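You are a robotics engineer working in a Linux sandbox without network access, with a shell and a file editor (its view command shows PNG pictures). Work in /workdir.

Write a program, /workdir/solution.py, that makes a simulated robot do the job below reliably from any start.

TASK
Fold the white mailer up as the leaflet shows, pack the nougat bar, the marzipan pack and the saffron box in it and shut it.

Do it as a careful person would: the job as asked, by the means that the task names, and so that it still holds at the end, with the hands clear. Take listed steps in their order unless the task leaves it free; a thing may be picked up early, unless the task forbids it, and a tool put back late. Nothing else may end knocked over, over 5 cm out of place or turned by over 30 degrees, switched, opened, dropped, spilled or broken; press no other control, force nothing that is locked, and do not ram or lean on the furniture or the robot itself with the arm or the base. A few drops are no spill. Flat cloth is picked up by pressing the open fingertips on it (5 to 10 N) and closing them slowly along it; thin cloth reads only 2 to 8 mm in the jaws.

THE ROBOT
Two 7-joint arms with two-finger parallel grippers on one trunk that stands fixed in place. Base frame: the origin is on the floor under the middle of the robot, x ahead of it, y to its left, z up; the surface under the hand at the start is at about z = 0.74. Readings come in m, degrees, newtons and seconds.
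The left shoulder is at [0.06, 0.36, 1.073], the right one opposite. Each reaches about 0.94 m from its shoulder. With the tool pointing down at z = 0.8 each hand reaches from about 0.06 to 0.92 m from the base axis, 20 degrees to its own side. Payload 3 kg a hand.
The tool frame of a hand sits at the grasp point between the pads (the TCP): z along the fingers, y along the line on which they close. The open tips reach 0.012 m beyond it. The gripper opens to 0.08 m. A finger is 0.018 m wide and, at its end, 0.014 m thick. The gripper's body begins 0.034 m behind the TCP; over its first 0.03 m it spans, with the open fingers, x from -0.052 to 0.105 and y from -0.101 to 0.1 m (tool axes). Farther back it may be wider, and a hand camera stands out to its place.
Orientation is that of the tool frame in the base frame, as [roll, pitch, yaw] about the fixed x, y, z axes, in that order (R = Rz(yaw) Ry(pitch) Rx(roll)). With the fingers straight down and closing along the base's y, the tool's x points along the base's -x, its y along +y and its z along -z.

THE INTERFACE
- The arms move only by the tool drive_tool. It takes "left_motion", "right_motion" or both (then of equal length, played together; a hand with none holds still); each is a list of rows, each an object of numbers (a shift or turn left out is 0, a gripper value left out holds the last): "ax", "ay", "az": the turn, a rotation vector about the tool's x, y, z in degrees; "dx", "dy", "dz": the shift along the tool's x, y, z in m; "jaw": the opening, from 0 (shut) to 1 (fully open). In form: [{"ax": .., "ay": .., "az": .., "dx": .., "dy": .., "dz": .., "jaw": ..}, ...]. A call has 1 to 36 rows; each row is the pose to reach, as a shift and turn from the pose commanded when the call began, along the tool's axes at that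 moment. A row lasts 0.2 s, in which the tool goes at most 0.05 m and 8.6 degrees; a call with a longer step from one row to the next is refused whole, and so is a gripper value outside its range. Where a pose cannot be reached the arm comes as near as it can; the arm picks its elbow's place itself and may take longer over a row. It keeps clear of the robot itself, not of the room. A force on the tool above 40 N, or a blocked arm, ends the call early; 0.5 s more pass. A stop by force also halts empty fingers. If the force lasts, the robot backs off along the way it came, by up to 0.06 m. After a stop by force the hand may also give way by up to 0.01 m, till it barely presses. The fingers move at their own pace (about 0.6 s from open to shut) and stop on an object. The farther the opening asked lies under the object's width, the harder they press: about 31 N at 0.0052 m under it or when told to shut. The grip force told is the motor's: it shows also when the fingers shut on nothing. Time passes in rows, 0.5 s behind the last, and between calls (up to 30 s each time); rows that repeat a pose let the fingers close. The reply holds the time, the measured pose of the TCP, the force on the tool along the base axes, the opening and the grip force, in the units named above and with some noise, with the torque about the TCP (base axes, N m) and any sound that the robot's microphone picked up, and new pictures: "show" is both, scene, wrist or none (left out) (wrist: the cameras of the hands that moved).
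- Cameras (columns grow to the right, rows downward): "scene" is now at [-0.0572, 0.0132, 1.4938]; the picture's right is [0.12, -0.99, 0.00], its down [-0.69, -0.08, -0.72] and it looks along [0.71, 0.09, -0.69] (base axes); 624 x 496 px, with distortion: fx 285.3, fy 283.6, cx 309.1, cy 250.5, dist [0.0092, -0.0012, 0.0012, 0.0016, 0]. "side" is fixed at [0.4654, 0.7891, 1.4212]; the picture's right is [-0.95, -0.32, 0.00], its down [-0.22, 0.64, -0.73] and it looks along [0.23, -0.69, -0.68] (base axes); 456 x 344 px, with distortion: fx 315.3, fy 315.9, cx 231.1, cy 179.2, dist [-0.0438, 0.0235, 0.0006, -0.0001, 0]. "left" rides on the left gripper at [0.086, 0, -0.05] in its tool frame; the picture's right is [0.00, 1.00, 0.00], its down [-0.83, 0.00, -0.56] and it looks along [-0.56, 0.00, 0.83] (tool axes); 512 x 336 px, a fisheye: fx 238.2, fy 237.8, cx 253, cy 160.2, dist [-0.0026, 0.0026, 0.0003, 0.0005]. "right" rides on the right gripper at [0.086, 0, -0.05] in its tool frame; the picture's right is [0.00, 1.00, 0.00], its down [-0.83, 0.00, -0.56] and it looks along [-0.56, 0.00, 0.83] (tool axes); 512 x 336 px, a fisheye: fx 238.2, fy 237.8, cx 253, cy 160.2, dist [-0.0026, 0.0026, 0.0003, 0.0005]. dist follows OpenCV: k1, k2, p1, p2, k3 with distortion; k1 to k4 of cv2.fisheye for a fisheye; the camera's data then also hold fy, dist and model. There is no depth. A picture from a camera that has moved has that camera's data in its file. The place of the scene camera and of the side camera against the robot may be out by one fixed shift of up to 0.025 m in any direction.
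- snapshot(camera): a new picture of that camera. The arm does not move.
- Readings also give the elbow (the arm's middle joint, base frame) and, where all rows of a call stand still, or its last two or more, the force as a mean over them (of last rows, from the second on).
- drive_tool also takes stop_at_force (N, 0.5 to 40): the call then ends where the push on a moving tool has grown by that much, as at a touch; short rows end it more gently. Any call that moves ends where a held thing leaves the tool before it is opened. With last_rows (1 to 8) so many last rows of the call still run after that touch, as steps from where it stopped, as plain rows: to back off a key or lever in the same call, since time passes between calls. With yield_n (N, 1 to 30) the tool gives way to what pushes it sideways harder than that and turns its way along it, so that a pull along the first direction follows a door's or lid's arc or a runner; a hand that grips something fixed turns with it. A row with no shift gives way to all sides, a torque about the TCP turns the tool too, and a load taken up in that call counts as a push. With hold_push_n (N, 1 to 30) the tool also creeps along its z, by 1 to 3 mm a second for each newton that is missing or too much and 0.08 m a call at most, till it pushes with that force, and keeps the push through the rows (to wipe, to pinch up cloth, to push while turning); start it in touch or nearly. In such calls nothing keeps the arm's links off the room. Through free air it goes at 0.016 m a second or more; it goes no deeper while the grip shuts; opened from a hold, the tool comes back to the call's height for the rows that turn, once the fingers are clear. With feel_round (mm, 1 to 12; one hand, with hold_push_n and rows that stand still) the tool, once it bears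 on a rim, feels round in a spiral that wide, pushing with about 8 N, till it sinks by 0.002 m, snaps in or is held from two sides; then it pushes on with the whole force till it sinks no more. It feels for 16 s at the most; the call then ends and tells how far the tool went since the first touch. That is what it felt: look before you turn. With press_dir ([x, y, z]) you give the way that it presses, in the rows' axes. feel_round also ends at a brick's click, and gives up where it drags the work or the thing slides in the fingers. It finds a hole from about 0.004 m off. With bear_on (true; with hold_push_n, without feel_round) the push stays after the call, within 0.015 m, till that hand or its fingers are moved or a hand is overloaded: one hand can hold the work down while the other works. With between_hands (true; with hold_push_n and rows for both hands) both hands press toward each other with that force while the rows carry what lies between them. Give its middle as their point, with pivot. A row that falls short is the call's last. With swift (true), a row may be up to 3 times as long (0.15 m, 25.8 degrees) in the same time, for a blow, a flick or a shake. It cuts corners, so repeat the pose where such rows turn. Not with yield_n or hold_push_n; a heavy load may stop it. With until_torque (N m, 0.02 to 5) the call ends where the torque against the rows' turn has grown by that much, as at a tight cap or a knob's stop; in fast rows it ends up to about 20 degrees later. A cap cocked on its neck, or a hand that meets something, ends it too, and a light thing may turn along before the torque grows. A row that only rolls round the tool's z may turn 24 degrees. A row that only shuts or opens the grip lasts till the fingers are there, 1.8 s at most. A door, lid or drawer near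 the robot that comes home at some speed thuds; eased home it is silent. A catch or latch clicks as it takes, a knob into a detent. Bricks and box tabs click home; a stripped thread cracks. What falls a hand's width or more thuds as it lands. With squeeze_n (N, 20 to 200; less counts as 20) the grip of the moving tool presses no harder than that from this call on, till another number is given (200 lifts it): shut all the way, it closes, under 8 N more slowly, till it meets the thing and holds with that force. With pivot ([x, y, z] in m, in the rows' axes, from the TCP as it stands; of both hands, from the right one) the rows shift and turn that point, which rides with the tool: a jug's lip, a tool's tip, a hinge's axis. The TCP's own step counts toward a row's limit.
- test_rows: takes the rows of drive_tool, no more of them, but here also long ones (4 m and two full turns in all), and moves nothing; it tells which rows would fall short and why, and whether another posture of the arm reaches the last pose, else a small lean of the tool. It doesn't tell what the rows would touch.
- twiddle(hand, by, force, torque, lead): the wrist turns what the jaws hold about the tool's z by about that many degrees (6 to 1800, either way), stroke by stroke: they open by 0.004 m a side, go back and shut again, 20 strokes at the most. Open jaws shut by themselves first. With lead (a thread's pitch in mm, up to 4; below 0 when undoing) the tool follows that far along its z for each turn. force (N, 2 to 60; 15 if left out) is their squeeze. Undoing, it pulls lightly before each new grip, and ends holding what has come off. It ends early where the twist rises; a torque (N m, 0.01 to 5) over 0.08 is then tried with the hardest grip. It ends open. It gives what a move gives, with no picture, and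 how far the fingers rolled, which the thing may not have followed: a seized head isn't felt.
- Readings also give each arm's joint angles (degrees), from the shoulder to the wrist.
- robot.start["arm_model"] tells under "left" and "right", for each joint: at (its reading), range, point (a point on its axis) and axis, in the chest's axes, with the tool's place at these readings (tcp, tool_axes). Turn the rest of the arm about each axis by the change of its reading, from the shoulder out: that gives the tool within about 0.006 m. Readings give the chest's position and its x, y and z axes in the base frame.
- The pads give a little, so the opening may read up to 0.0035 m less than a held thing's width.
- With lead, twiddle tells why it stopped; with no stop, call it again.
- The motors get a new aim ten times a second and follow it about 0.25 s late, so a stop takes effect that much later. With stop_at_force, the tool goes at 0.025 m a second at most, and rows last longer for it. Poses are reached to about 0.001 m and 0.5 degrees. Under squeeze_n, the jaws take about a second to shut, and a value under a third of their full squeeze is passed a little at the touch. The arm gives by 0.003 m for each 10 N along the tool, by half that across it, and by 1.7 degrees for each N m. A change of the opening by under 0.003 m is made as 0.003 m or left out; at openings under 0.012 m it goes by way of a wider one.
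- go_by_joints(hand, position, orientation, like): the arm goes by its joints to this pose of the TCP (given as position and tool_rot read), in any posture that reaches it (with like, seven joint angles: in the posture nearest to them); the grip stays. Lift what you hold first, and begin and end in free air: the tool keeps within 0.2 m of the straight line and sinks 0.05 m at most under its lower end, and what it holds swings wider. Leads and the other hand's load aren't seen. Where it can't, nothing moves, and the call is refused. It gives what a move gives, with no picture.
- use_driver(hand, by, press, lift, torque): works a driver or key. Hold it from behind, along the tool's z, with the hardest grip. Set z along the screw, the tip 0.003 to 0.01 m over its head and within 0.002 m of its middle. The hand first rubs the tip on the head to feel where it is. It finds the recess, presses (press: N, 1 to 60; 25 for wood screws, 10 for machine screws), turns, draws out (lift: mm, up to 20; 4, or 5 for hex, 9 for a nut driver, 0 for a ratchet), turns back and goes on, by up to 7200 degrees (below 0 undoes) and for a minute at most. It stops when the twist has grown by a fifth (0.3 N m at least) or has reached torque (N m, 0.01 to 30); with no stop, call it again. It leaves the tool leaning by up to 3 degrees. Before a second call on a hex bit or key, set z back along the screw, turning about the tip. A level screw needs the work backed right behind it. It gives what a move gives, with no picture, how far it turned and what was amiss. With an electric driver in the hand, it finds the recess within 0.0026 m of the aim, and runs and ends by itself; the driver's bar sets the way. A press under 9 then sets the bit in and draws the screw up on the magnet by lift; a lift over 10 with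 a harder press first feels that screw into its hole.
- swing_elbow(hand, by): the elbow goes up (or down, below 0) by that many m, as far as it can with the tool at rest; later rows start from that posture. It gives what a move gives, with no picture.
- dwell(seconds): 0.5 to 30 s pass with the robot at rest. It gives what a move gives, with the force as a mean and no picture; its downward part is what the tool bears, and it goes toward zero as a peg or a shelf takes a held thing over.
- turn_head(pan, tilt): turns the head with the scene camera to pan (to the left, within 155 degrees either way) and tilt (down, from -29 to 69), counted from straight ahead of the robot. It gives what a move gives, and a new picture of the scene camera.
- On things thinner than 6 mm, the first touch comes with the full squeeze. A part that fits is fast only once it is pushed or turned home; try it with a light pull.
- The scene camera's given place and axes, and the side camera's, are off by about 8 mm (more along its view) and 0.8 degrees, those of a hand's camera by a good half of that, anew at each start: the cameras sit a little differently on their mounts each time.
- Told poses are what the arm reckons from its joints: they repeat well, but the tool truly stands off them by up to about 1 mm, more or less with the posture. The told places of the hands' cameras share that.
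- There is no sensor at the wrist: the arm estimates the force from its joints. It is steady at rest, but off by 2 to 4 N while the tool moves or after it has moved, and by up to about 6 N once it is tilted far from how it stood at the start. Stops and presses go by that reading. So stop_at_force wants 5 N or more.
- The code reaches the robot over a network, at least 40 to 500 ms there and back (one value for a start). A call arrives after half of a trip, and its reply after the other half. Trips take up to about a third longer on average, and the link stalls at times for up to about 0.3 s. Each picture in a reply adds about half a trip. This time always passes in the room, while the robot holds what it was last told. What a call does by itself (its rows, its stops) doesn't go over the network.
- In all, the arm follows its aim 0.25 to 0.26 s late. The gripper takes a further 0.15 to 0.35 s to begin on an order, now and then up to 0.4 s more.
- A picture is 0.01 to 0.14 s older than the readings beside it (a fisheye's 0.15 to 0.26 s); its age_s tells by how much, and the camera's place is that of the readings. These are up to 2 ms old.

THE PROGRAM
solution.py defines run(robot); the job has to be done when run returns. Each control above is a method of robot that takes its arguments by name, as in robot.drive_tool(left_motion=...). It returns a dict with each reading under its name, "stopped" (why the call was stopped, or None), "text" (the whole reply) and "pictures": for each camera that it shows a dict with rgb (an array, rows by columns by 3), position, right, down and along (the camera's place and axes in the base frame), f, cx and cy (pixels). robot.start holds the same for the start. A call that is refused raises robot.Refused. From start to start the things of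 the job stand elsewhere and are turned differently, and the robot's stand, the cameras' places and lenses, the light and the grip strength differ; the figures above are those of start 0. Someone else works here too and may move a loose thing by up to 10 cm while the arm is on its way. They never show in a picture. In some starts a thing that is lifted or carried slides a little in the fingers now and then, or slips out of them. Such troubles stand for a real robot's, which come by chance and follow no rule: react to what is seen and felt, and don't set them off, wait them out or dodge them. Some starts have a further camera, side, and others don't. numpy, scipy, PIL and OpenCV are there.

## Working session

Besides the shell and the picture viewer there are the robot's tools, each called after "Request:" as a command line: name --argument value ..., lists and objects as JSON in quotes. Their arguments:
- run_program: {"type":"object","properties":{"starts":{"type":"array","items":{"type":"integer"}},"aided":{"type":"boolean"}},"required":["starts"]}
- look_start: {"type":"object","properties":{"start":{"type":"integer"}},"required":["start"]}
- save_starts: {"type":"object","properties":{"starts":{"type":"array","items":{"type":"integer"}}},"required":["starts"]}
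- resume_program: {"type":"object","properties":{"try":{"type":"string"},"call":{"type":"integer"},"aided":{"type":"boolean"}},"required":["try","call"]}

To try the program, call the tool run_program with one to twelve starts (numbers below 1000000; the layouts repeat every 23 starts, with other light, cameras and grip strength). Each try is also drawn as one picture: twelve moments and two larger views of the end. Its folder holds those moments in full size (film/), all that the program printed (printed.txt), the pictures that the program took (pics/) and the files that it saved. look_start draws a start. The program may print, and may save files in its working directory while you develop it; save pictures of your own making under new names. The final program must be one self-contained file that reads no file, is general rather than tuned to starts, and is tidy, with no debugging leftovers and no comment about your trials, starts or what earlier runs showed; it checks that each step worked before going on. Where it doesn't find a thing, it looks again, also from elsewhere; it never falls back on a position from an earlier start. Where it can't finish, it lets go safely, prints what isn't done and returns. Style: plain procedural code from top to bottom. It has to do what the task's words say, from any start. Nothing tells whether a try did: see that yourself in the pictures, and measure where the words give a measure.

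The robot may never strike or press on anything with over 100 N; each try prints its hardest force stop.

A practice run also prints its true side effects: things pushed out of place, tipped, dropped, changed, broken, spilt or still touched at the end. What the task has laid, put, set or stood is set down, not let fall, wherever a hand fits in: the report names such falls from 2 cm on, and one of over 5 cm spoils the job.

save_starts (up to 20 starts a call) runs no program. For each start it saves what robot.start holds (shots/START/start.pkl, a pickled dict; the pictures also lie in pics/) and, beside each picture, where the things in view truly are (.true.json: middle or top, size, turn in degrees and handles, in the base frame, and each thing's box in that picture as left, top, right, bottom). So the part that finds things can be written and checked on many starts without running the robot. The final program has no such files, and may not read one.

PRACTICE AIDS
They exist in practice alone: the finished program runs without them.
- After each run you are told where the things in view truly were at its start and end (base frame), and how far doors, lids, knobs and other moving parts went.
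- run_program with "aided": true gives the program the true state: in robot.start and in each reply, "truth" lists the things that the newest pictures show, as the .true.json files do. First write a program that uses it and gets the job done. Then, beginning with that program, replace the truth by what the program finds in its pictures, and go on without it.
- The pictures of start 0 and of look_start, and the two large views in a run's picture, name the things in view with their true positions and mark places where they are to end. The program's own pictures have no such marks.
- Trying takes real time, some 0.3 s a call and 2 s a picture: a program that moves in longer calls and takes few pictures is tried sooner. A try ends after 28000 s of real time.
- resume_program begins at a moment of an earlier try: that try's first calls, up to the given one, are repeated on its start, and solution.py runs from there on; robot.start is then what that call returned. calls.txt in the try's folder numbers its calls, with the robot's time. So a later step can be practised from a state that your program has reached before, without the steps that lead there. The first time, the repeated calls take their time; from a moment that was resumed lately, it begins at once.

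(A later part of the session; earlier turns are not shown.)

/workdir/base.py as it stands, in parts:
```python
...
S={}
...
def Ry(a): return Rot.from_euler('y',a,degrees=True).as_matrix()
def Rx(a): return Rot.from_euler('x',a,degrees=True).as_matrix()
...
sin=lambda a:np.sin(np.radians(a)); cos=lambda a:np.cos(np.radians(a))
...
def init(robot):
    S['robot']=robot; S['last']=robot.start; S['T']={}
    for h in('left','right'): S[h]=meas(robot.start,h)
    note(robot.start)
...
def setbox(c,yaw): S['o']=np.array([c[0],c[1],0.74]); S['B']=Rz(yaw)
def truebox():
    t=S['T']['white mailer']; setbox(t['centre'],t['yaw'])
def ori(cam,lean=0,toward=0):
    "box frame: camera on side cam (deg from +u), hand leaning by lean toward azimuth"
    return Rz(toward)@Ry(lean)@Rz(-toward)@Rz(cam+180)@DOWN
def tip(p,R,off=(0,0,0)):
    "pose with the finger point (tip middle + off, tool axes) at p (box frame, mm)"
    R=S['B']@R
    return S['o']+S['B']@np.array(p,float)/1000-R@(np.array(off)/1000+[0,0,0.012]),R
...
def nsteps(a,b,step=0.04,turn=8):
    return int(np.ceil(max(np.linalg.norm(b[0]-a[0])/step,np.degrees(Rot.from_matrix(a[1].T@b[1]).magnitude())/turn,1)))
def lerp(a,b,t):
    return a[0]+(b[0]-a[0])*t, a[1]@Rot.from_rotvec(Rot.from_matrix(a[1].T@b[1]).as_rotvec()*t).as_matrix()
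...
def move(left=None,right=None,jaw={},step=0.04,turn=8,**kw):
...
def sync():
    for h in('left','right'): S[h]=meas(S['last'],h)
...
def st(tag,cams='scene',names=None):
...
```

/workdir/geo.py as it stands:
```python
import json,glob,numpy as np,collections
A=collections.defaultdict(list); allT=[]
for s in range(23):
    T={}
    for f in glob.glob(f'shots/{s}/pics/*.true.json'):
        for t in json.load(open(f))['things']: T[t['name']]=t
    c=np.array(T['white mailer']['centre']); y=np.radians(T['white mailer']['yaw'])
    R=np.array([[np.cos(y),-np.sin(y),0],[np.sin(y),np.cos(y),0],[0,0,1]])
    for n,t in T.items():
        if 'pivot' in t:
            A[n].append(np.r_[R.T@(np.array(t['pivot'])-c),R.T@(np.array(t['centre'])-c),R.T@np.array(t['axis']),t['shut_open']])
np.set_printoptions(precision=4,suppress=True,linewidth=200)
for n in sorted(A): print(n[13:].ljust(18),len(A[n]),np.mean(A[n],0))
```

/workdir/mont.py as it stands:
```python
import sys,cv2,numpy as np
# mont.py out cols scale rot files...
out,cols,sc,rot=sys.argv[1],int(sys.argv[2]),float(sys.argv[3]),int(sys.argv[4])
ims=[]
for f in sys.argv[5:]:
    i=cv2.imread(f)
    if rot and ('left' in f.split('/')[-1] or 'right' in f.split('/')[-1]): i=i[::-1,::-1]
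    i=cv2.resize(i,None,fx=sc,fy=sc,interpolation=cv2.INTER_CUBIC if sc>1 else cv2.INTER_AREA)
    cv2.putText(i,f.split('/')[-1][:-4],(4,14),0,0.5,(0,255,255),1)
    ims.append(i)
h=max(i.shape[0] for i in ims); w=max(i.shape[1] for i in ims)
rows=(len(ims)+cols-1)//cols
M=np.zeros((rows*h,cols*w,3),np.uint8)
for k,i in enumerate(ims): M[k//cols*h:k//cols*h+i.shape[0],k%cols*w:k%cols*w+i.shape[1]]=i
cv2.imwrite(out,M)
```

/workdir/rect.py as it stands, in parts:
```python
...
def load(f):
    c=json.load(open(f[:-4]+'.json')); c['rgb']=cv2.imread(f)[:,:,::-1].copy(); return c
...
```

View /workdir/m.png

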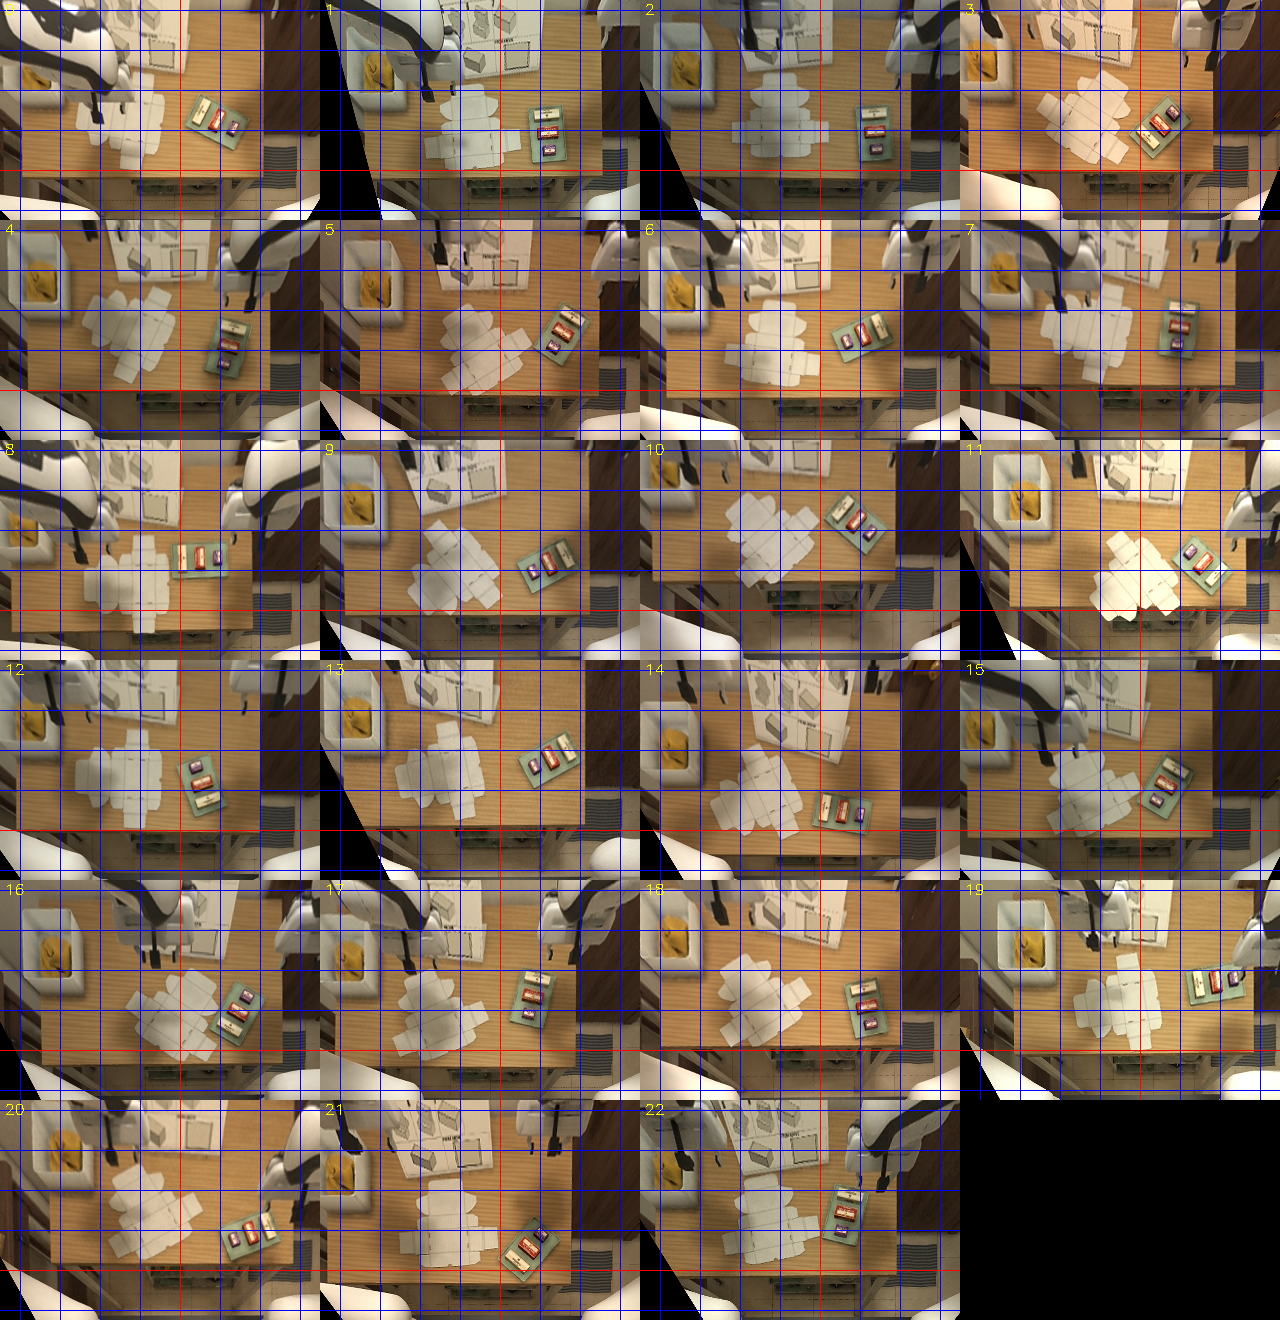

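```bash
cd /workdir && python mont.py m.png 2 1.5 1 runs/004_start0/pics/002_left.png runs/004_start0/pics/003_left.png runs/004_start0/pics/005_left.png runs/004_start0/pics/006_left.png; python rect.py 2>/dev/null; cp m.png m2.png;  python mont.py m.png 2 1.5 1 runs/004_start0/pics/002_left.png runs/004_start0/pics/003_left.png runs/004_start0/pics/005_left.png runs/004_start0/pics/006_left.png
```

```text
(no output)
```

View /workdir/m.png

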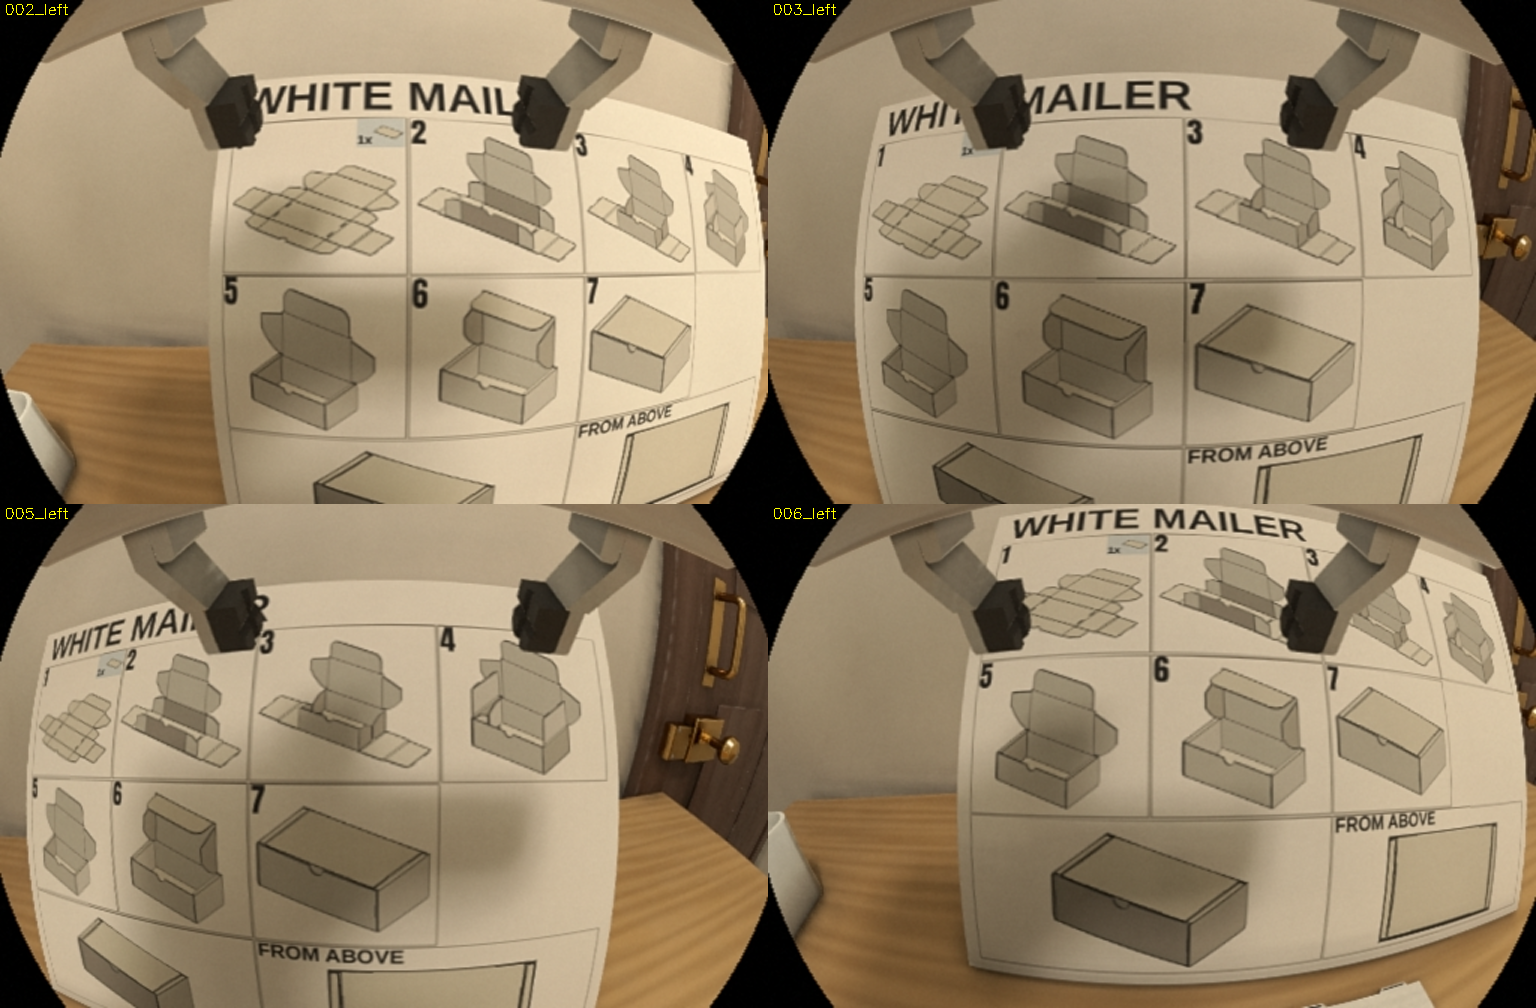

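View /workdir/m2.png

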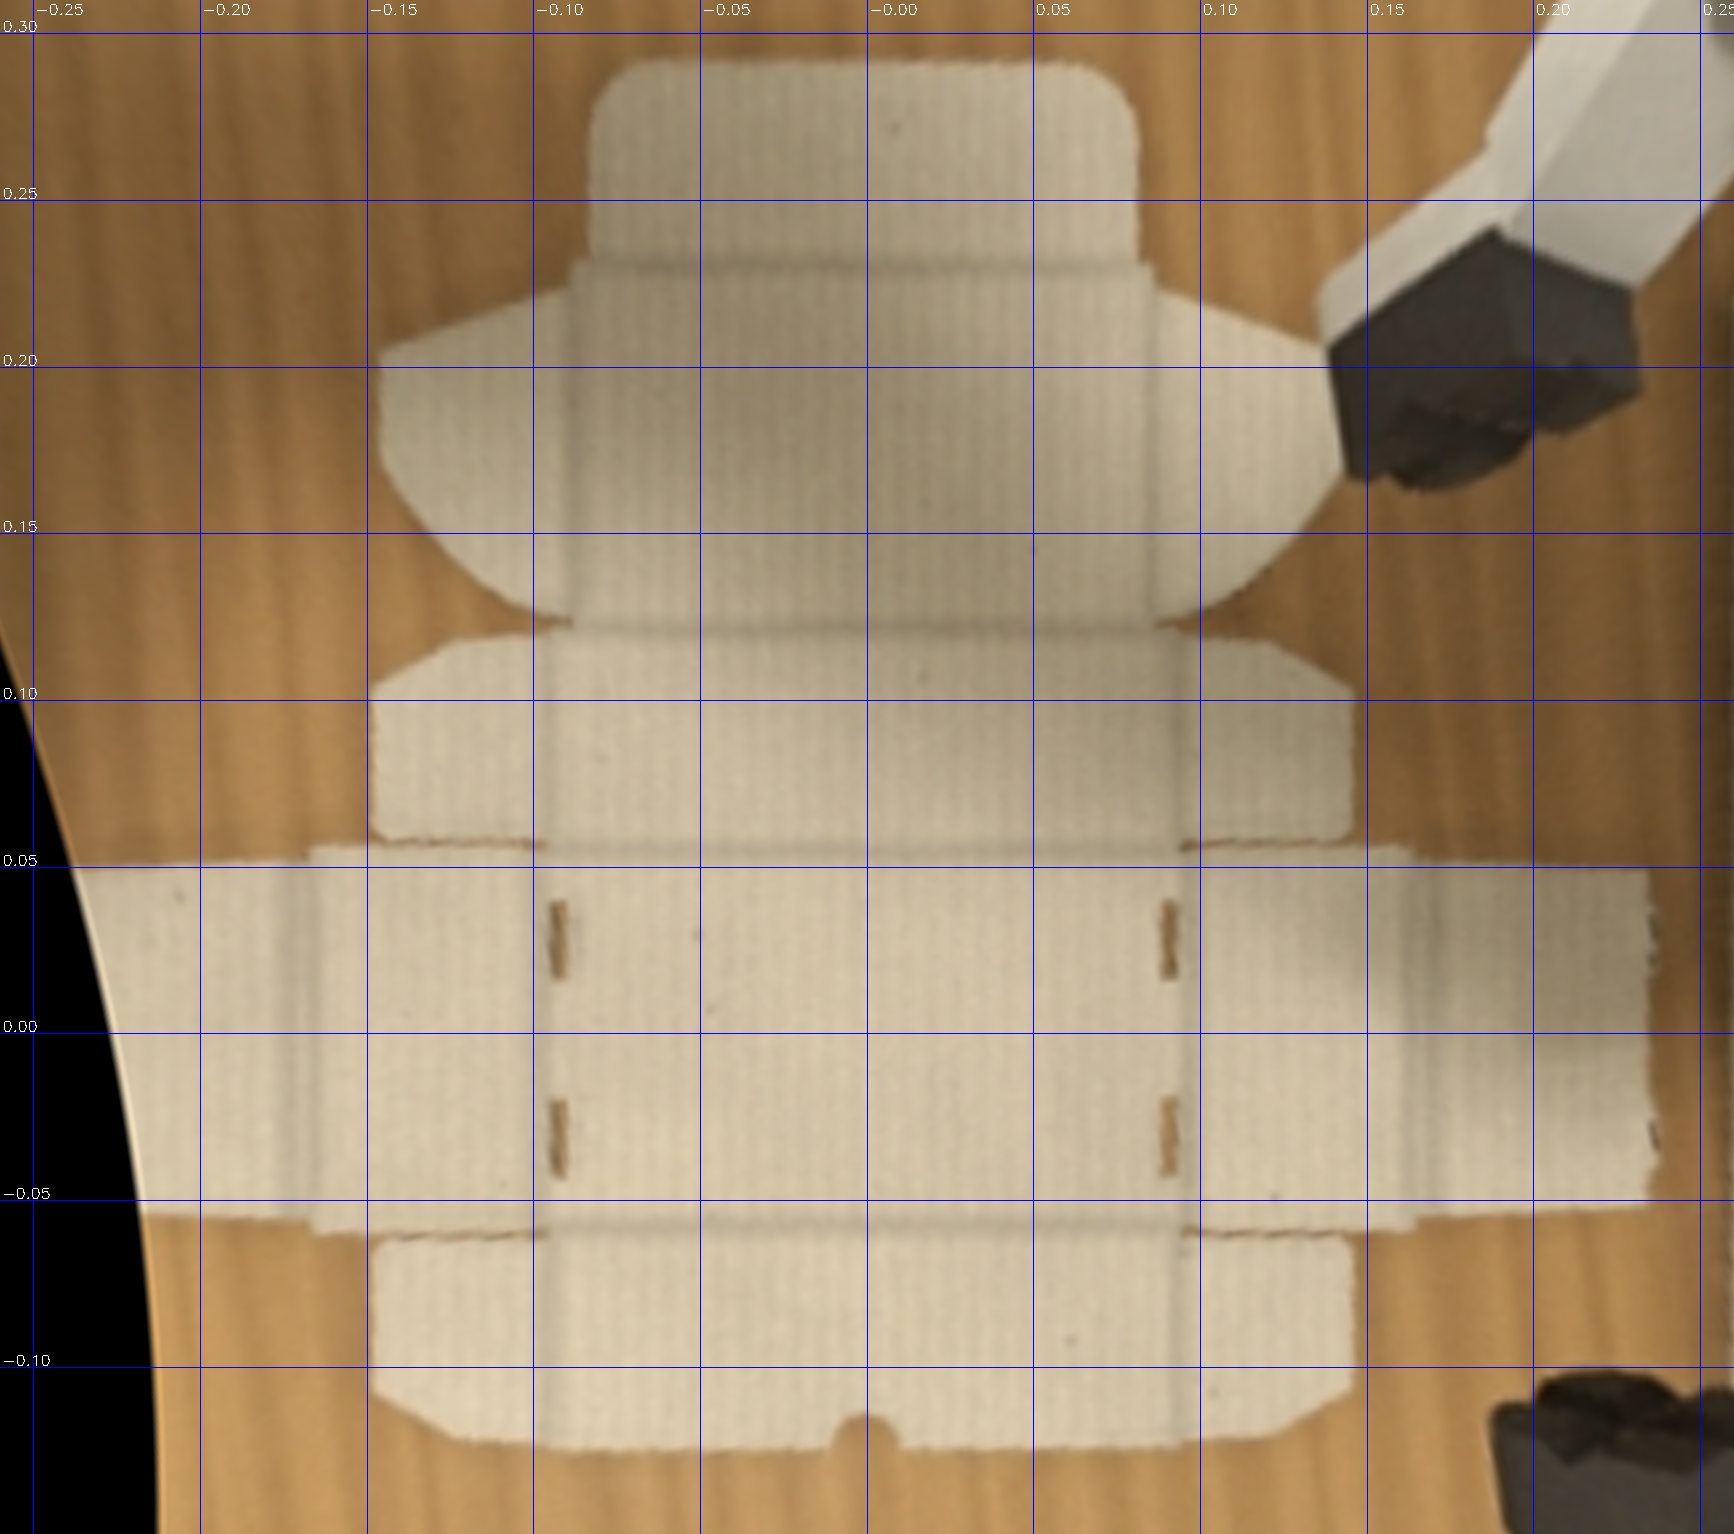

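```bash
cd /workdir
sed -n '/^def run/,$p' runs/015_start2/solution.py; cat runs/015_start2/printed.txt | cut -c1-220; python geo.py; python - <<'E'
import pickle
s=pickle.load(open('shots/2/start.pkl','rb'))
print(s.keys()); print(s['arm_model']['left'])
E
```

```text
def run(robot):
    init(robot); setbox((0.454,0.191),-89)
    RL=ori(150,35,150)
    move(left=tip([-10,30,80],RL),jaw={'left':0})
    move(left=tip([-10,30,15],RL))
    move(left=tip([-10,30,2],RL),step=0.004); rep('hold','left')
    RR=ori(0,35,-90)
    RR=ori(90,45,-90)
    move(right=[tip([250,-160,200],ori(0)),tip([20,-160,100],RR),tip([20,-150,25],RR)],jaw={'right':0}); rep('r','right')
    r=move(right=tip([20,-150,-15],RR),step=0.005,stop_at_force=10); assert not r['stopped']
    off=(9,0,0)
    def arc(a,r=52): return tip([20,-56.5-r*cos(a)-2*sin(a),1.5+r*sin(a)-2*cos(a)],RR,off)
    move(right=arc(-12),step=0.005); rep('under','right')
    a0=-12
    for a1 in (30,60,80):
        move(right=[arc(a) for a in np.arange(a0,a1+1,5)]); rep('a%d'%a1,'right')
        a0=max(-10,a1-50)
        move(right=[arc(a) for a in np.arange(a1,a0-1,-5)]); rep('  back%d'%a0,'right')
    move(right=tip([20,-180,60],RR),left=tip([-10,30,120],RL)); move(left=tip([-200,30,200],RL)); rep('free','right'); truebox()
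    def pin(a,r=52):
        R=Rx(90-a)@ori(0); return tip([40,-56.5-r*cos(a),1.5+r*sin(a)],R)
    a=S['T']['front wall']['now']
    move(right=pin(a,110),jaw={'right':0.5}); move(right=pin(a),step=0.01); rep('pre','right')
    move(right=pin(a),jaw={'right':0},squeeze_n=30); rep('pinched','right')
    for a1 in (90,110,130):
        move(right=[pin(b) for b in np.linspace(a,a1,int((a1-a)/6)+2)]); rep('a%d'%a1,'right')
        a=a1-40
        move(right=[pin(b) for b in np.linspace(a1,a,8)]); move(right=pin(a),jaw={'right':0.6}); rep(' open%d'%a,'right')
        if a1<130: move(right=pin(a),jaw={'right':0})
    move(right=pin(90,120),jaw={'right':0.6}); rep('out','right'); truebox()
    RL=ori(90,30,90); RR=ori(0)
    move(left=tip([-60,60,80],RL),jaw={'left':1}); move(left=tip([-60,100,15],RL)); move(left=tip([-60,100,3],RL),step=0.004); rep('hold','left')
    RR=ori(0,10,-90)
    def arc(a,r=52): return tip([40,-56.5-r*cos(a)-2*sin(a),1.5+r*sin(a)-2*cos(a)],RR,(0,-13,0))
    move(right=tip([40,-120,120],RR),jaw={'right':0}); move(right=arc(50))
    a=50
    for a1 in (130,150,165):
        move(right=[arc(b) for b in np.arange(a,a1+1,5)]); rep('a%d'%a1,'right')
        a=60
        move(right=[arc(b) for b in np.arange(a1,a-1,-5)]); rep(' back','right')
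   off left 0.0061
hold t=16 l[-9.6 30.8  8.1] F[-1. -4. 17.] w0 r[199.1  66.4 120.1] F[ 0. -0. -0.] w0
      (array([-1.,  0.,  1.]), -89.0, 0) BW=-0 FW=-0 LBE=0 LFE=0 LOW=0 LWT=-0 L=0 RBE=0 RIW=0 ROW=0 RWT=-0
r t=22 l[-9.6 30.9  8.1] F[-1. -3. 16.] w0 r[  21.  -150.5   24.4] F[-2.  1. -1.] w0
      (array([-1.,  0.,  1.]), -89.0, 0) BW=-0 FW=-0 LBE=0 LFE=0 LLW=0 LOW=0 LWT=-0 L=0 RBE=0 RFE=0 ROW=0
under t=27 l[-10.   31.7   8.2] F[-2. -0. 15.] w0 r[  21.2 -116.2  -18. ] F[-1. -6. -2.] w0
      (array([-1.,  1.,  1.]), -89.0, 0) BW=0 FW=1 LBE=0 LFE=0 LLW=0 LOW=0 LWT=-0 L=-0 RBE=0 RFE=0 ROW=0
a30 t=29 l[-10.1  32.1  10.1] F[-1. -2. 20.] w0 r[  20.8 -111.7   17.4] F[-1. -2. -5.] w0
      (array([-2.,  2.,  6.]), -89.0, 5) BW=5 FW=18 LBE=0 LFE=0 LLW=0 LOW=1 LWT=-0 L=-0 RBE=0 RFE=0 ROW=1
  back-10 t=32 l[-9.9 32.   8.2] F[-2. -0. 14.] w0 r[  20.7 -115.9  -15.6] F[-1. -3.  1.] w0
      (array([-2.,  2.,  1.]), -89.0, 0) BW=0 FW=3 LBE=0 LFE=0 LLW=0 LOW=1 LWT=-0 L=-0 RBE=0 RFE=0 ROW=1
a60 t=35 l[-9.9 32.7 10. ] F[-1.  0. 19.] w0 r[ 20.9 -92.3  38.4] F[-2. -3. -4.] w0
      (array([-1.,  2.,  6.]), -89.0, 5) BW=5 FW=45 LBE=0 LFE=0 LLW=0 LOW=1 LWT=-0 L=-0 RBE=0 RFE=0 ROW=1
  back10 t=38 l[-10.1  32.2   8.2] F[-1.  0. 15.] w0 r[  21.1 -114.1    1.7] F[-0.  0. -1.] w0
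      (array([-1.,  2.,  1.]), -89.0, 0) BW=0 FW=20 LBE=0 LFE=0 LLW=0 LOW=1 LWT=-0 L=-0 RBE=0 RFE=0 ROW=1
a80 t=42 l[-10.1  32.3   8.2] F[-2.  0. 13.] w0 r[ 20.6 -76.2  45.7] F[-0. -4. -2.] w0
      (array([-1.,  2.,  2.]), -89.0, 0) BW=0 FW=75 LBE=0 LFE=0 LLW=0 LOW=1 LWT=-0 L=-0 RBE=0 RFE=0 ROW=1
  back30 t=44 l[-10.1  32.3   8.2] F[-2.  0. 13.] w0 r[  20.8 -109.3   19.1] F[-2. -0. -0.] w0
      (array([-1.,  2.,  1.]), -89.0, 0) BW=0 FW=36 LBE=0 LFE=0 LLW=0 LOW=1 LWT=-0 L=-0 RBE=0 RFE=0 ROW=1
free t=48 l[-200.7   30.1  200.6] F[ 0. -0. -1.] w0 r[  21.2 -180.1   59.8] F[-1. -0. -2.] w0
      (array([-1.,  2.,  2.]), -88.0, 0) FW=36 LBE=0 LFE=0 LIW=0 LLW=0 LOW=1 LWT=-0 RFE=0 RIW=0 ROW=1 RWT=-0
pre t=52 l[-199.3   31.4  200.6] F[-1.  1. -0.] w0 r[ 41.1 -99.1  31.6] F[-1.  0. -1.] w40
      (array([0., 0., 2.]), -88.0, 0) BW=0 FW=36 LFE=0 LIW=0 LOW=1 LWT=-0 RBE=0 RFE=0 RIW=0 ROW=1 RWT=-0
pinched t=54 l[-199.3   31.5  200.5] F[-1.  2. -0.] w0 r[ 41.  -98.6  31.1] F[-1.  1. -2.] w3
      (array([0., 0., 2.]), -88.0, 0) BW=0 FW=36 LFE=0 LIW=0 LOW=1 LWT=-0 RBE=0 RFE=0 RIW=0 ROW=1 RWT=-0
a90 t=56 l[-199.2   31.4  200.6] F[-1.  0.  1.] w0 r[ 40.5 -57.4  54. ] F[ 1. -1.  1.] w3
      (array([-1.,  2.,  2.]), -88.0, 1) BW=1 FW=87 LFE=0 LIW=0 LOW=0 LWT=-0 RBE=0 RFE=0 RIW=0 ROW=0 RWT=-0
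 open50 t=60 l[-199.2   31.6  200.5] F[-1.  1.  0.] w0 r[ 40.4 -89.6  41. ] F[-1.  0. -2.] w48
      (array([-1.,  1.,  2.]), -88.0, 0) BW=-0 FW=42 LFE=0 LIW=0 LOW=0 LWT=-0 RBE=0 RFE=0 RIW=0 ROW=0 RWT=-0
a110 t=64 l[-199.2   31.5  200.6] F[-1.  0. -1.] w0 r[ 40.5 -37.9  53.5] F[4. 1. 8.] w3
      (array([-1.,  2.,  1.]), -87.0, 0) BW=-0 FW=108 LBE=0 LFE=0 LIW=0 LOW=0 RBE=0 RFE=0 RIW=0 ROW=0 RWT=-0
 open70 t=68 l[-199.3   31.5  200.5] F[ 1.  1. -0.] w0 r[ 40.2 -75.3  51.9] F[-1.  1. -0.] w48
      (array([-1.,  3.,  2.]), -88.0, 0) BW=-0 FW=54 LFE=0 LIW=0 LOW=0 LWT=-0 RBE=0 RFE=0 RIW=0 ROW=0 RWT=-0
   ! ['stops so far: 1, the hardest at 40 N'] stopped in row 12 (right hand): the force on the tool passed its limit
Traceback (most recent call last):
  File "solution.py", line 98, in run
    move(right=[pin(b) for b in np.linspace(a,a1,int((a1-a)/6)+2)]); rep('a%d'%a1,'right')
    ~~~~^^^^^^^^^^^^^^^^^^^^^^^^^^^^^^^^^^^^^^^^^^^^^^^^^^^^^^^^^^^
  File "solution.py", line 54, in move
    if not r['stopped'] or 'stop_at_force' not in kw: raise RuntimeError('stopped')
                                                      ^^^^^^^^^^^^^^^^^^^^^^^^^^^^^
RuntimeError: stopped
back wall          23 [ 0.      0.0565  0.     -0.      0.0902  0.      1.0005 -0.0004  0.     90.      0.    ]
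front wall         22 [-0.     -0.0565  0.      0.0001 -0.0898  0.     -1.0004  0.0004  0.     90.      0.    ]
left back ear      22 [-0.0948  0.0907  0.     -0.12    0.0886  0.      0.0004  1.0004  0.     90.      0.    ]
left front ear     17 [-0.0948 -0.0907  0.     -0.12   -0.0887  0.      0.0001  1.0002  0.     90.      0.    ]
left inner wall    15 [-0.172  -0.0003  0.     -0.2051 -0.0004  0.     -0.0006  1.0004  0.     90.      0.    ]
left lid wing      11 [-0.0872  0.1766  0.     -0.1119  0.1782  0.      0.0003  1.0008  0.     90.      0.    ]
left outer wall    20 [-0.0983 -0.0001  0.     -0.132  -0.0001  0.      0.0002  1.0004  0.     90.      0.    ]
left wall top      20 [-0.1653 -0.      0.     -0.1688 -0.0001  0.      0.0004  1.0005  0.     90.      0.    ]
lid                15 [-0.      0.1235  0.     -0.0001  0.1784  0.      1.001  -0.0003  0.     90.      0.    ]
right back ear     19 [ 0.0949  0.0908  0.      0.1201  0.0887  0.     -0.0007 -1.0006  0.     90.      0.    ]
right front ear    10 [ 0.0948 -0.0906  0.      0.12   -0.0886  0.      0.0006 -1.      0.     90.      0.    ]
right inner wall   6 [ 0.1722 -0.0001  0.      0.2053 -0.0002  0.     -0.0023 -1.0007  0.     90.      0.    ]
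right lid wing     7 [ 0.0869  0.1768  0.      0.1119  0.1783  0.     -0.     -1.0005  0.     90.      0.    ]
right outer wall   16 [ 0.0982  0.      0.      0.1321 -0.      0.     -0.0006 -1.0004  0.     90.      0.    ]
right wall top     7 [ 0.1653 -0.0004  0.      0.169  -0.0002  0.     -0.0025 -1.0008  0.     90.      0.    ]
tuck flap          5 [ 0.0005  0.233   0.      0.0003  0.263   0.      1.0012 -0.0028  0.     90.      0.    ]
dict_keys(['stopped', 'text', 'clock', 'left_position', 'left_tool_rot', 'left_ft_force', 'left_ft_torque', 'left_grip_width', 'left_finger_force', 'left_joint angles', 'left_elbow', 'right_position', 'right_tool_rot', 'right_ft_force', 'right_ft_torque', 'right_grip_width', 'right_finger_force', 'right_joint angles', 'right_elbow', 'chest position', 'chest axes', 'head pan, tilt', 'pictures', 'arm_model'])
{'at': [17.24, 1.2, 4.03, 119.89, -0.11, 58.88, 21.32], 'range': [[-164.0, 164.0], [-99.0, 99.0], [-164.0, 164.0], [6.0, 174.0], [-164.0, 164.0], [-33.0, 179.0], [-209.0, 119.0]], 'point': [[0.06, 0.36, 0.0], [0.06, 0.36, 0.0], [0.0663, 0.358, 0.3159], [0.1432, 0.3281, 0.3142], [0.4893, 0.1932, 0.1865], [0.4893, 0.1932, 0.1865], [0.5713, 0.1612, 0.0796]], 'axis': [[0.0, 0.0, -1.0], [0.2963, 0.9551, 0.0], [-0.0201, 0.0062, -0.9998], [0.3627, 0.9319, -0.0015], [-0.7977, 0.3113, 0.5165], [0.3637, 0.9315, 0.0002], [-0.0005, -0.0001, 1.0]], 'slides': [False, False, False, False, False, False, False], 'tcp': [0.5713, 0.1612, -0.0204], 'tool_axes': [[-1.0, 0.0001, -0.0005], [0.0001, 1.0, 0.0001], [0.0005, 0.0001, -1.0]]}
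```

```bash
cd /workdir && cat > ik.py <<'E'
import pickle,numpy as np
from scipy.spatial.transform import Rotation as Rot
from scipy.optimize import least_squares
ST=pickle.load(open('/workdir/shots/2/start.pkl','rb')); M=ST['arm_model']; C=np.array([0,0,1.073])
def rod(a,t):
    K=np.array([[0,-a[2],a[1]],[a[2],0,-a[0]],[-a[1],a[0],0]]); return np.eye(3)+np.sin(t)*K+(1-np.cos(t))*K@K
def fk(h,q,pts=False):
    m=M[h]; R=np.eye(3); t=np.zeros(3); P=[];A=[]
    for i in range(7):
        p=np.array(m['point'][i]); a=np.array(m['axis'][i]); a=a/np.linalg.norm(a)
        P.append(R@p+t+C); A.append(R@a)
        r=rod(a,np.radians(q[i]-m['at'][i])); t=t+R@(p-r@p); R=R@r
    out=R@np.array(m['tcp'])+t+C, R@np.array(m['tool_axes']).T
    return out+(np.array(P),np.array(A)) if pts else out
def ik(h,pose,q0,n=60):
    lo,hi=np.array(M[h]['range']).T; q=np.array(q0,float); mid=(lo+hi)/2; half=(hi-lo)/2
    for it in range(n):
        p,R,P,A=fk(h,q,True)
        e=np.r_[pose[0]-p,0.2*Rot.from_matrix(pose[1]@R.T).as_rotvec()]
        J=np.vstack([np.cross(A,p-P).T,0.2*A.T])
        x=(q-mid)/half; g=-0.5*x**9; g[2]-=0.1*x[2]
        Ji=J.T@np.linalg.inv(J@J.T+1e-4*np.eye(6))
        d=Ji@e+((np.eye(7)-Ji@J)@g if it<n-8 else 0)
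        d*=min(1,0.3/np.abs(d).max()); q=np.clip(q+np.degrees(d),lo,hi)
    return q,np.linalg.norm(e)*1000
def chain(h,poses,q0=None,show=True):
    from base import lerp,nsteps
    q=np.array(q0 if q0 is not None else M[h]['at'],float); a=fk(h,q); worst=0
    for b in poses:
        n=nsteps(a,b,0.08,15)
        for i in range(n): q,e=ik(h,lerp(a,b,(i+1)/n),q,20 if i<n-1 else 40)
        a=b; worst=max(worst,e)
        if show: print(h,np.round(q).astype(int),'err %.1f'%e,'elbow',np.round(fk(h,q,True)[2][3],2),'wrist',np.round(fk(h,q,True)[2][4],2))
    return q,worst
E
cat > k1.py <<'E'
from base import *
from ik import *
setbox((0.454,0.191),-90)
def wing(beta,gam,lift,diag,flip):
    L=np.array([0,56.5+67*cos(beta),1.5+67*sin(beta)+lift]); d=np.array([0,cos(gam),sin(gam)]); u=np.array([1.,0,0])
    z=-(u*cos(diag)+d*sin(diag)); x=(d*cos(diag)-u*sin(diag))*flip
    return tip(L+62*d+110*u,np.c_[x,np.cross(z,x),z])
for diag,flip,pre in((0,1,[tip([300,150,250],ori(180))]),(0,1,[tip([300,150,250],ori(0)),tip([300,150,250],ori(90))]),(35,-1,[tip([300,150,250],ori(-45))])):
    print(diag,flip); chain('right',pre+[wing(*a,diag,flip) for a in((0,0,170),(45,45,120),(90,80,0),(150,60,0))])
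E
python k1.py
```

```text
0 1
right [ 66  17 -44 112  14  56 105] err 0.0 elbow [ 0.17 -0.25  1.36] wrist [ 0.52 -0.13  1.21]
right [  0  48  28  99  94  62 119] err 10.5 elbow [ 0.34 -0.32  1.23] wrist [ 0.59 -0.14  0.99]
right [  7  36  20 109 103  68  77] err 0.0 elbow [ 0.3  -0.3   1.28] wrist [ 0.56 -0.14  1.03]
right [ 15  39  13 119 111  74  29] err 0.0 elbow [ 0.31 -0.27  1.27] wrist [ 0.49 -0.14  0.95]
right [ 16  42  13 122 113  75  42] err 0.0 elbow [ 0.32 -0.27  1.25] wrist [ 0.47 -0.14  0.91]
0 1
right [ 22  13   3 113  -1  55 -65] err 0.0 elbow [ 0.2  -0.3   1.36] wrist [ 0.52 -0.15  1.21]
right [  20   13    5  113   -1   55 -154] err 0.0 elbow [ 0.2  -0.3   1.36] wrist [ 0.52 -0.15  1.21]
right [ -35   99   80  105    9   20 -201] err 1.8 elbow [ 0.36 -0.47  1.01] wrist [ 0.56 -0.14  0.95]
right [ -40   99   83  114  -30   15 -209] err 44.1 elbow [ 0.35 -0.5   1.01] wrist [ 0.53 -0.15  0.98]
right [ -49   99   71  122  -65    9 -209] err 111.2 elbow [ 0.32 -0.54  1.  ] wrist [ 0.49 -0.2   0.9 ]
right [ -52   99   64  126  -57    7 -209] err 122.8 elbow [ 0.31 -0.56  0.99] wrist [ 0.45 -0.22  0.86]
35 -1
right [ 21  13   4 113  -1  55 -19] err 0.0 elbow [ 0.2  -0.3   1.36] wrist [ 0.52 -0.15  1.21]
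right [ 14  67   9  58  73 100 -36] err 0.0 elbow [ 0.37 -0.27  1.12] wrist [ 0.71 -0.14  0.96]
right [ 23  39   1  91  69  76 -76] err 0.0 elbow [ 0.3  -0.25  1.27] wrist [ 0.62 -0.11  1.09]
right [  32   28    3  117   88   46 -124] err 0.0 elbow [ 0.25 -0.24  1.31] wrist [ 0.48 -0.07  1.05]
right [  31   34    2  116   84   57 -109] err 0.0 elbow [ 0.27 -0.23  1.29] wrist [ 0.49 -0.08  1.  ]
```

```bash
cd /workdir && cat > t.py <<'E'
def fw(a,u,r=50,lean=0,cam=180,lift=0):
    return tip([u,-56.5-r*cos(a),1.5+r*sin(a)+lift],Rx(90-a)@Ry(lean)@ori(cam))
def run(robot):
    init(robot); truebox() if 'white mailer' in S['T'] else setbox((0.456,0.192),-88)
    move(right=tip([60,-110,160],Rx(20)@ori(0))); sync()
    move(right=tip([330,60,250],ori(-45)),left=fw(54,40,150),jaw={'left':0.5}); st('up','left'); truebox()
    move(left=fw(54,40),step=0.015); move(left=fw(54,40),jaw={'left':0},squeeze_n=30)
    def go(a,b): move(left=[fw(x,40) for x in np.linspace(a,b,int(abs(a-b)/6)+2)])
    def rest(tag,a):
        move(left=fw(a,40),jaw={'left':0.5}); st(tag,'left'); move(left=fw(a,40),jaw={'left':0})
    go(54,110); st('110','left'); robot.dwell(seconds=30); robot.dwell(seconds=30); go(110,58); rest('after 60s',58)
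    for i in range(4): go(58,110); go(110,58)
    rest('after cycles',58)
    go(58,20); st('20','left'); go(20,50); rest('after reverse',50)
    go(50,120); st('120','left'); go(120,60); rest('after 120',60)
E
cat base.py t.py > solution.py
```

```text
(no output)
```

Request:
resume_program --try "015_start2" --call 45 --aided true

```text
start 2: the program crashed; ended at 171 s after 25 calls; force stops 0; side effects: parcel front is still touched; picture: runs/029_start2/film.png
truly, at the start (base frame, m): white mailer middle [0.589, 0.194, 0.741], turned -89.0 degrees; nougat bar middle [0.673, -0.262, 0.754], turned -85.0 degrees; white mailer inside top [0.593, 0.194, 0.743], turned -89.0 degrees; marzipan pack middle [0.588, -0.269, 0.755], turned -85.0 degrees; saffron box middle [0.503, -0.277, 0.754], turned -85.0 degrees; goods tray middle [0.588, -0.269, 0.746], turned -85.0 degrees; white mailer front wall middle [0.5, 0.192, 0.741], turned to 0.0 degrees (shut 90.0, open 0.0); white mailer right outer wall middle [0.592, 0.062, 0.741], turned to -0.0 degrees (shut 90.0, open 0.0); white mailer right front ear middle [0.503, 0.072, 0.741], turned to -0.0 degrees (shut 90.0, open 0.0); white mailer back wall middle [0.68, 0.196, 0.741], turned to -0.0 degrees (shut 90.0, open 0.0); white mailer right wall top middle [0.593, 0.026, 0.741], turned to 0.0 degrees (shut 90.0, open 0.0); white mailer right back ear middle [0.681, 0.076, 0.741], turned to 0.0 degrees (shut 90.0, open 0.0); white mailer left outer wall middle [0.587, 0.326, 0.741], turned to -0.0 degrees (shut 90.0, open 0.0); white mailer left front ear middle [0.498, 0.313, 0.741], turned to -0.0 degrees (shut 90.0, open 0.0); white mailer right inner wall middle [0.594, -0.011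, 0.741], turned to 0.0 degrees (shut 90.0, open 0.0); white mailer left back ear middle [0.676, 0.316, 0.741], turned to 0.0 degrees (shut 90.0, open 0.0)
truly, at the end (base frame, m): white mailer middle [0.46, 0.193, 0.742], turned -88.0 degrees; nougat bar middle [0.673, -0.262, 0.754], turned -85.0 degrees; white mailer inside top [0.464, 0.194, 0.743], turned -88.0 degrees; marzipan pack middle [0.588, -0.269, 0.755], turned -85.0 degrees; saffron box middle [0.503, -0.277, 0.754], turned -85.0 degrees; white mailer front wall middle [0.38, 0.19, 0.764], turned to 43.7 degrees (shut 90.0, open 0.0); white mailer right front ear middle [0.385, 0.07, 0.764], turned to 0.0 degrees (shut 90.0, open 0.0); white mailer right outer wall middle [0.465, 0.061, 0.742], turned to 0.1 degrees (shut 90.0, open 0.0); white mailer left front ear middle [0.376, 0.31, 0.764], turned to 0.0 degrees (shut 90.0, open 0.0); white mailer right wall top middle [0.467, 0.025, 0.742], turned to -0.0 degrees (shut 90.0, open 0.0); white mailer right inner wall middle [0.468, -0.012, 0.742], turned to 0.0 degrees (shut 90.0, open 0.0); white mailer back wall middle [0.55, 0.197, 0.742], turned to -0.0 degrees (shut 90.0, open 0.0); white mailer left outer wall middle [0.455, 0.325, 0.742], turned to 0.2 degrees (shut 90.0, open 0.0); white mailer right back ear middle [0.554, 0.077, 0.742], turned to 0.2 degrees (shut 90.0, open 0.0); white mailer left wall top middle [0.454, 0.362, 0.742], turned to -0.0 degrees (shut 90.0, open 0.0); white mailer left back ear middle [0.544, 0.317, 0.742], turned to 0.5 degrees (shut 90.0, open 0.0)
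truly, parts that move: white mailer front wall turns from 90 (shut) to 0 (open) degrees: 0 at the start, 0 to 109 on the way, 43.7 at the end; white mailer right outer wall turns from 90 (shut) to 0 (open) degrees: -0 at the start, -0 to 0.3 on the way, 0.1 at the end; white mailer right front ear turns from 90 (shut) to 0 (open) degrees: -0 at the start, -0 to -0 on the way, 0 at the end; white mailer back wall turns from 90 (shut) to 0 (open) degrees: -0 at the start, -0.1 to 0.4 on the way, -0 at the end; white mailer right wall top turns from 90 (shut) to 0 (open) degrees: 0 at the start, 0 to 0 on the way, -0 at the end; white mailer right back ear turns from 90 (shut) to 0 (open) degrees: 0 at the start, 0 to 0.2 on the way, 0.2 at the end; white mailer left outer wall turns from 90 (shut) to 0 (open) degrees: -0 at the start, -0 to 0.3 on the way, 0.2 at the end; white mailer left front ear turns from 90 (shut) to 0 (open) degrees: -0 at the start, -0 to -0 on the way, 0 at the end
up l[  40 -145  123] F[ 0  1 -2] r[329  61 251] F[ 1 -1 -1] box[0 0 2] y-88 t0 | BW=-0 FW=54
110 l[ 39 -39  50] F[-1 -1  0] r[328  61 250] F[ 0  1 -1] box[-1  2  2] y-88 t0 | BW=0 FW=108
after 60s l[ 40 -83  45] F[-1  2  0] r[328  61 250] F[1 0 0] box[0 0 2] y-88 t0 | BW=-0 FW=58
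after cycles l[ 40 -83  46] F[1 1 0] r[329  61 250] F[ 1 -1  0] box[0 1 2] y-88 t0 | BW=-0 FW=58
   ! ["left hand out of reach, approached as far as the arm can: row 5 (row 5: the arm would meet the robot's body; short by 0.008 m and 7.0 degrees)"] 
Traceback (most recent call last):
  File "solution.py", line 117, in run
    go(58,20); st('20','left'); go(20,50); rest('after reverse',50)
    ~~^^^^^^^
  File "solution.py", line 111, in go
    def go(a,b): move(left=[fw(x,40) for x in np.linspace(a,b,int(abs(a-b)/6)+2)])
                 ~~~~^^^^^^^^^^^^^^^^^^^^^^^^^^^^^^^^^^^^^^^^^^^^^^^^^^^^^^^^^^^^^
  File "solution.py", line 54, in move
    if not r['stopped'] or 'stop_at_force' not in kw: raise RuntimeError('stopped')
                                                      ^^^^^^^^^^^^^^^^^^^^^^^^^^^^^
RuntimeError: stopped
```

```bash
cd /workdir; cat > lay.py <<'E'
import json,glob,numpy as np
def layout(s):
    T={}
    for f in glob.glob(f'/workdir/shots/{s}/pics/*.true.json'):
        for t in json.load(open(f))['things']: T[t['name']]=t
    return T
if __name__=='__main__':
  for s in range(23):
    T=layout(s); m=T['white mailer']; g=T['goods tray']
    y=np.radians(m['yaw']); R=np.array([[np.cos(y),-np.sin(y)],[np.sin(y),np.cos(y)]]); c=np.array(m['centre'][:2])
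    y=np.radians(g['yaw']); G=np.array([[np.cos(y),-np.sin(y)],[np.sin(y),np.cos(y)]]); gc=np.array(g['centre'][:2])
    d=[]
    for u in(-50,50):
        p=c+R@[u/1000,-0.1235]; q=np.abs(G.T@(p-gc))-np.array(g['size'][:2])/2; d.append(np.linalg.norm(np.maximum(q,0))*1000)
    print(s,c,m['yaw'],'FW edge',np.round(c+R@[0,-0.1235],2),'tray',gc,g['yaw'],'gap',np.round(d),[n for n in T if 'mailer' not in n and n not in('goods tray','nougat bar','saffron box','marzipan pack')])
E
python lay.py
```

```text
0 [0.637 0.217] -9.0 FW edge [0.62 0.1 ] tray [ 0.63  -0.172] -27.0 gap [125. 113.] []
1 [0.532 0.142] -85.0 FW edge [0.41 0.13] tray [ 0.57  -0.229] -86.0 gap [336. 236.] []
2 [0.589 0.194] -89.0 FW edge [0.47 0.19] tray [ 0.588 -0.269] -85.0 gap [435. 335.] []
3 [0.572 0.283] -124.0 FW edge [0.47 0.35] tray [ 0.577 -0.092] 44.0 gap [333. 267.] []
4 [0.636 0.171] -25.0 FW edge [0.58 0.06] tray [ 0.57  -0.244] -105.0 gap [220. 203.] []Traceback (most recent call last):
  File "/workdir/lay.py", line 9, in <module>
    T=layout(s); m=T['white mailer']; g=T['goods tray']
                                        ~^^^^^^^^^^^^^^
KeyError: 'goods tray'
```

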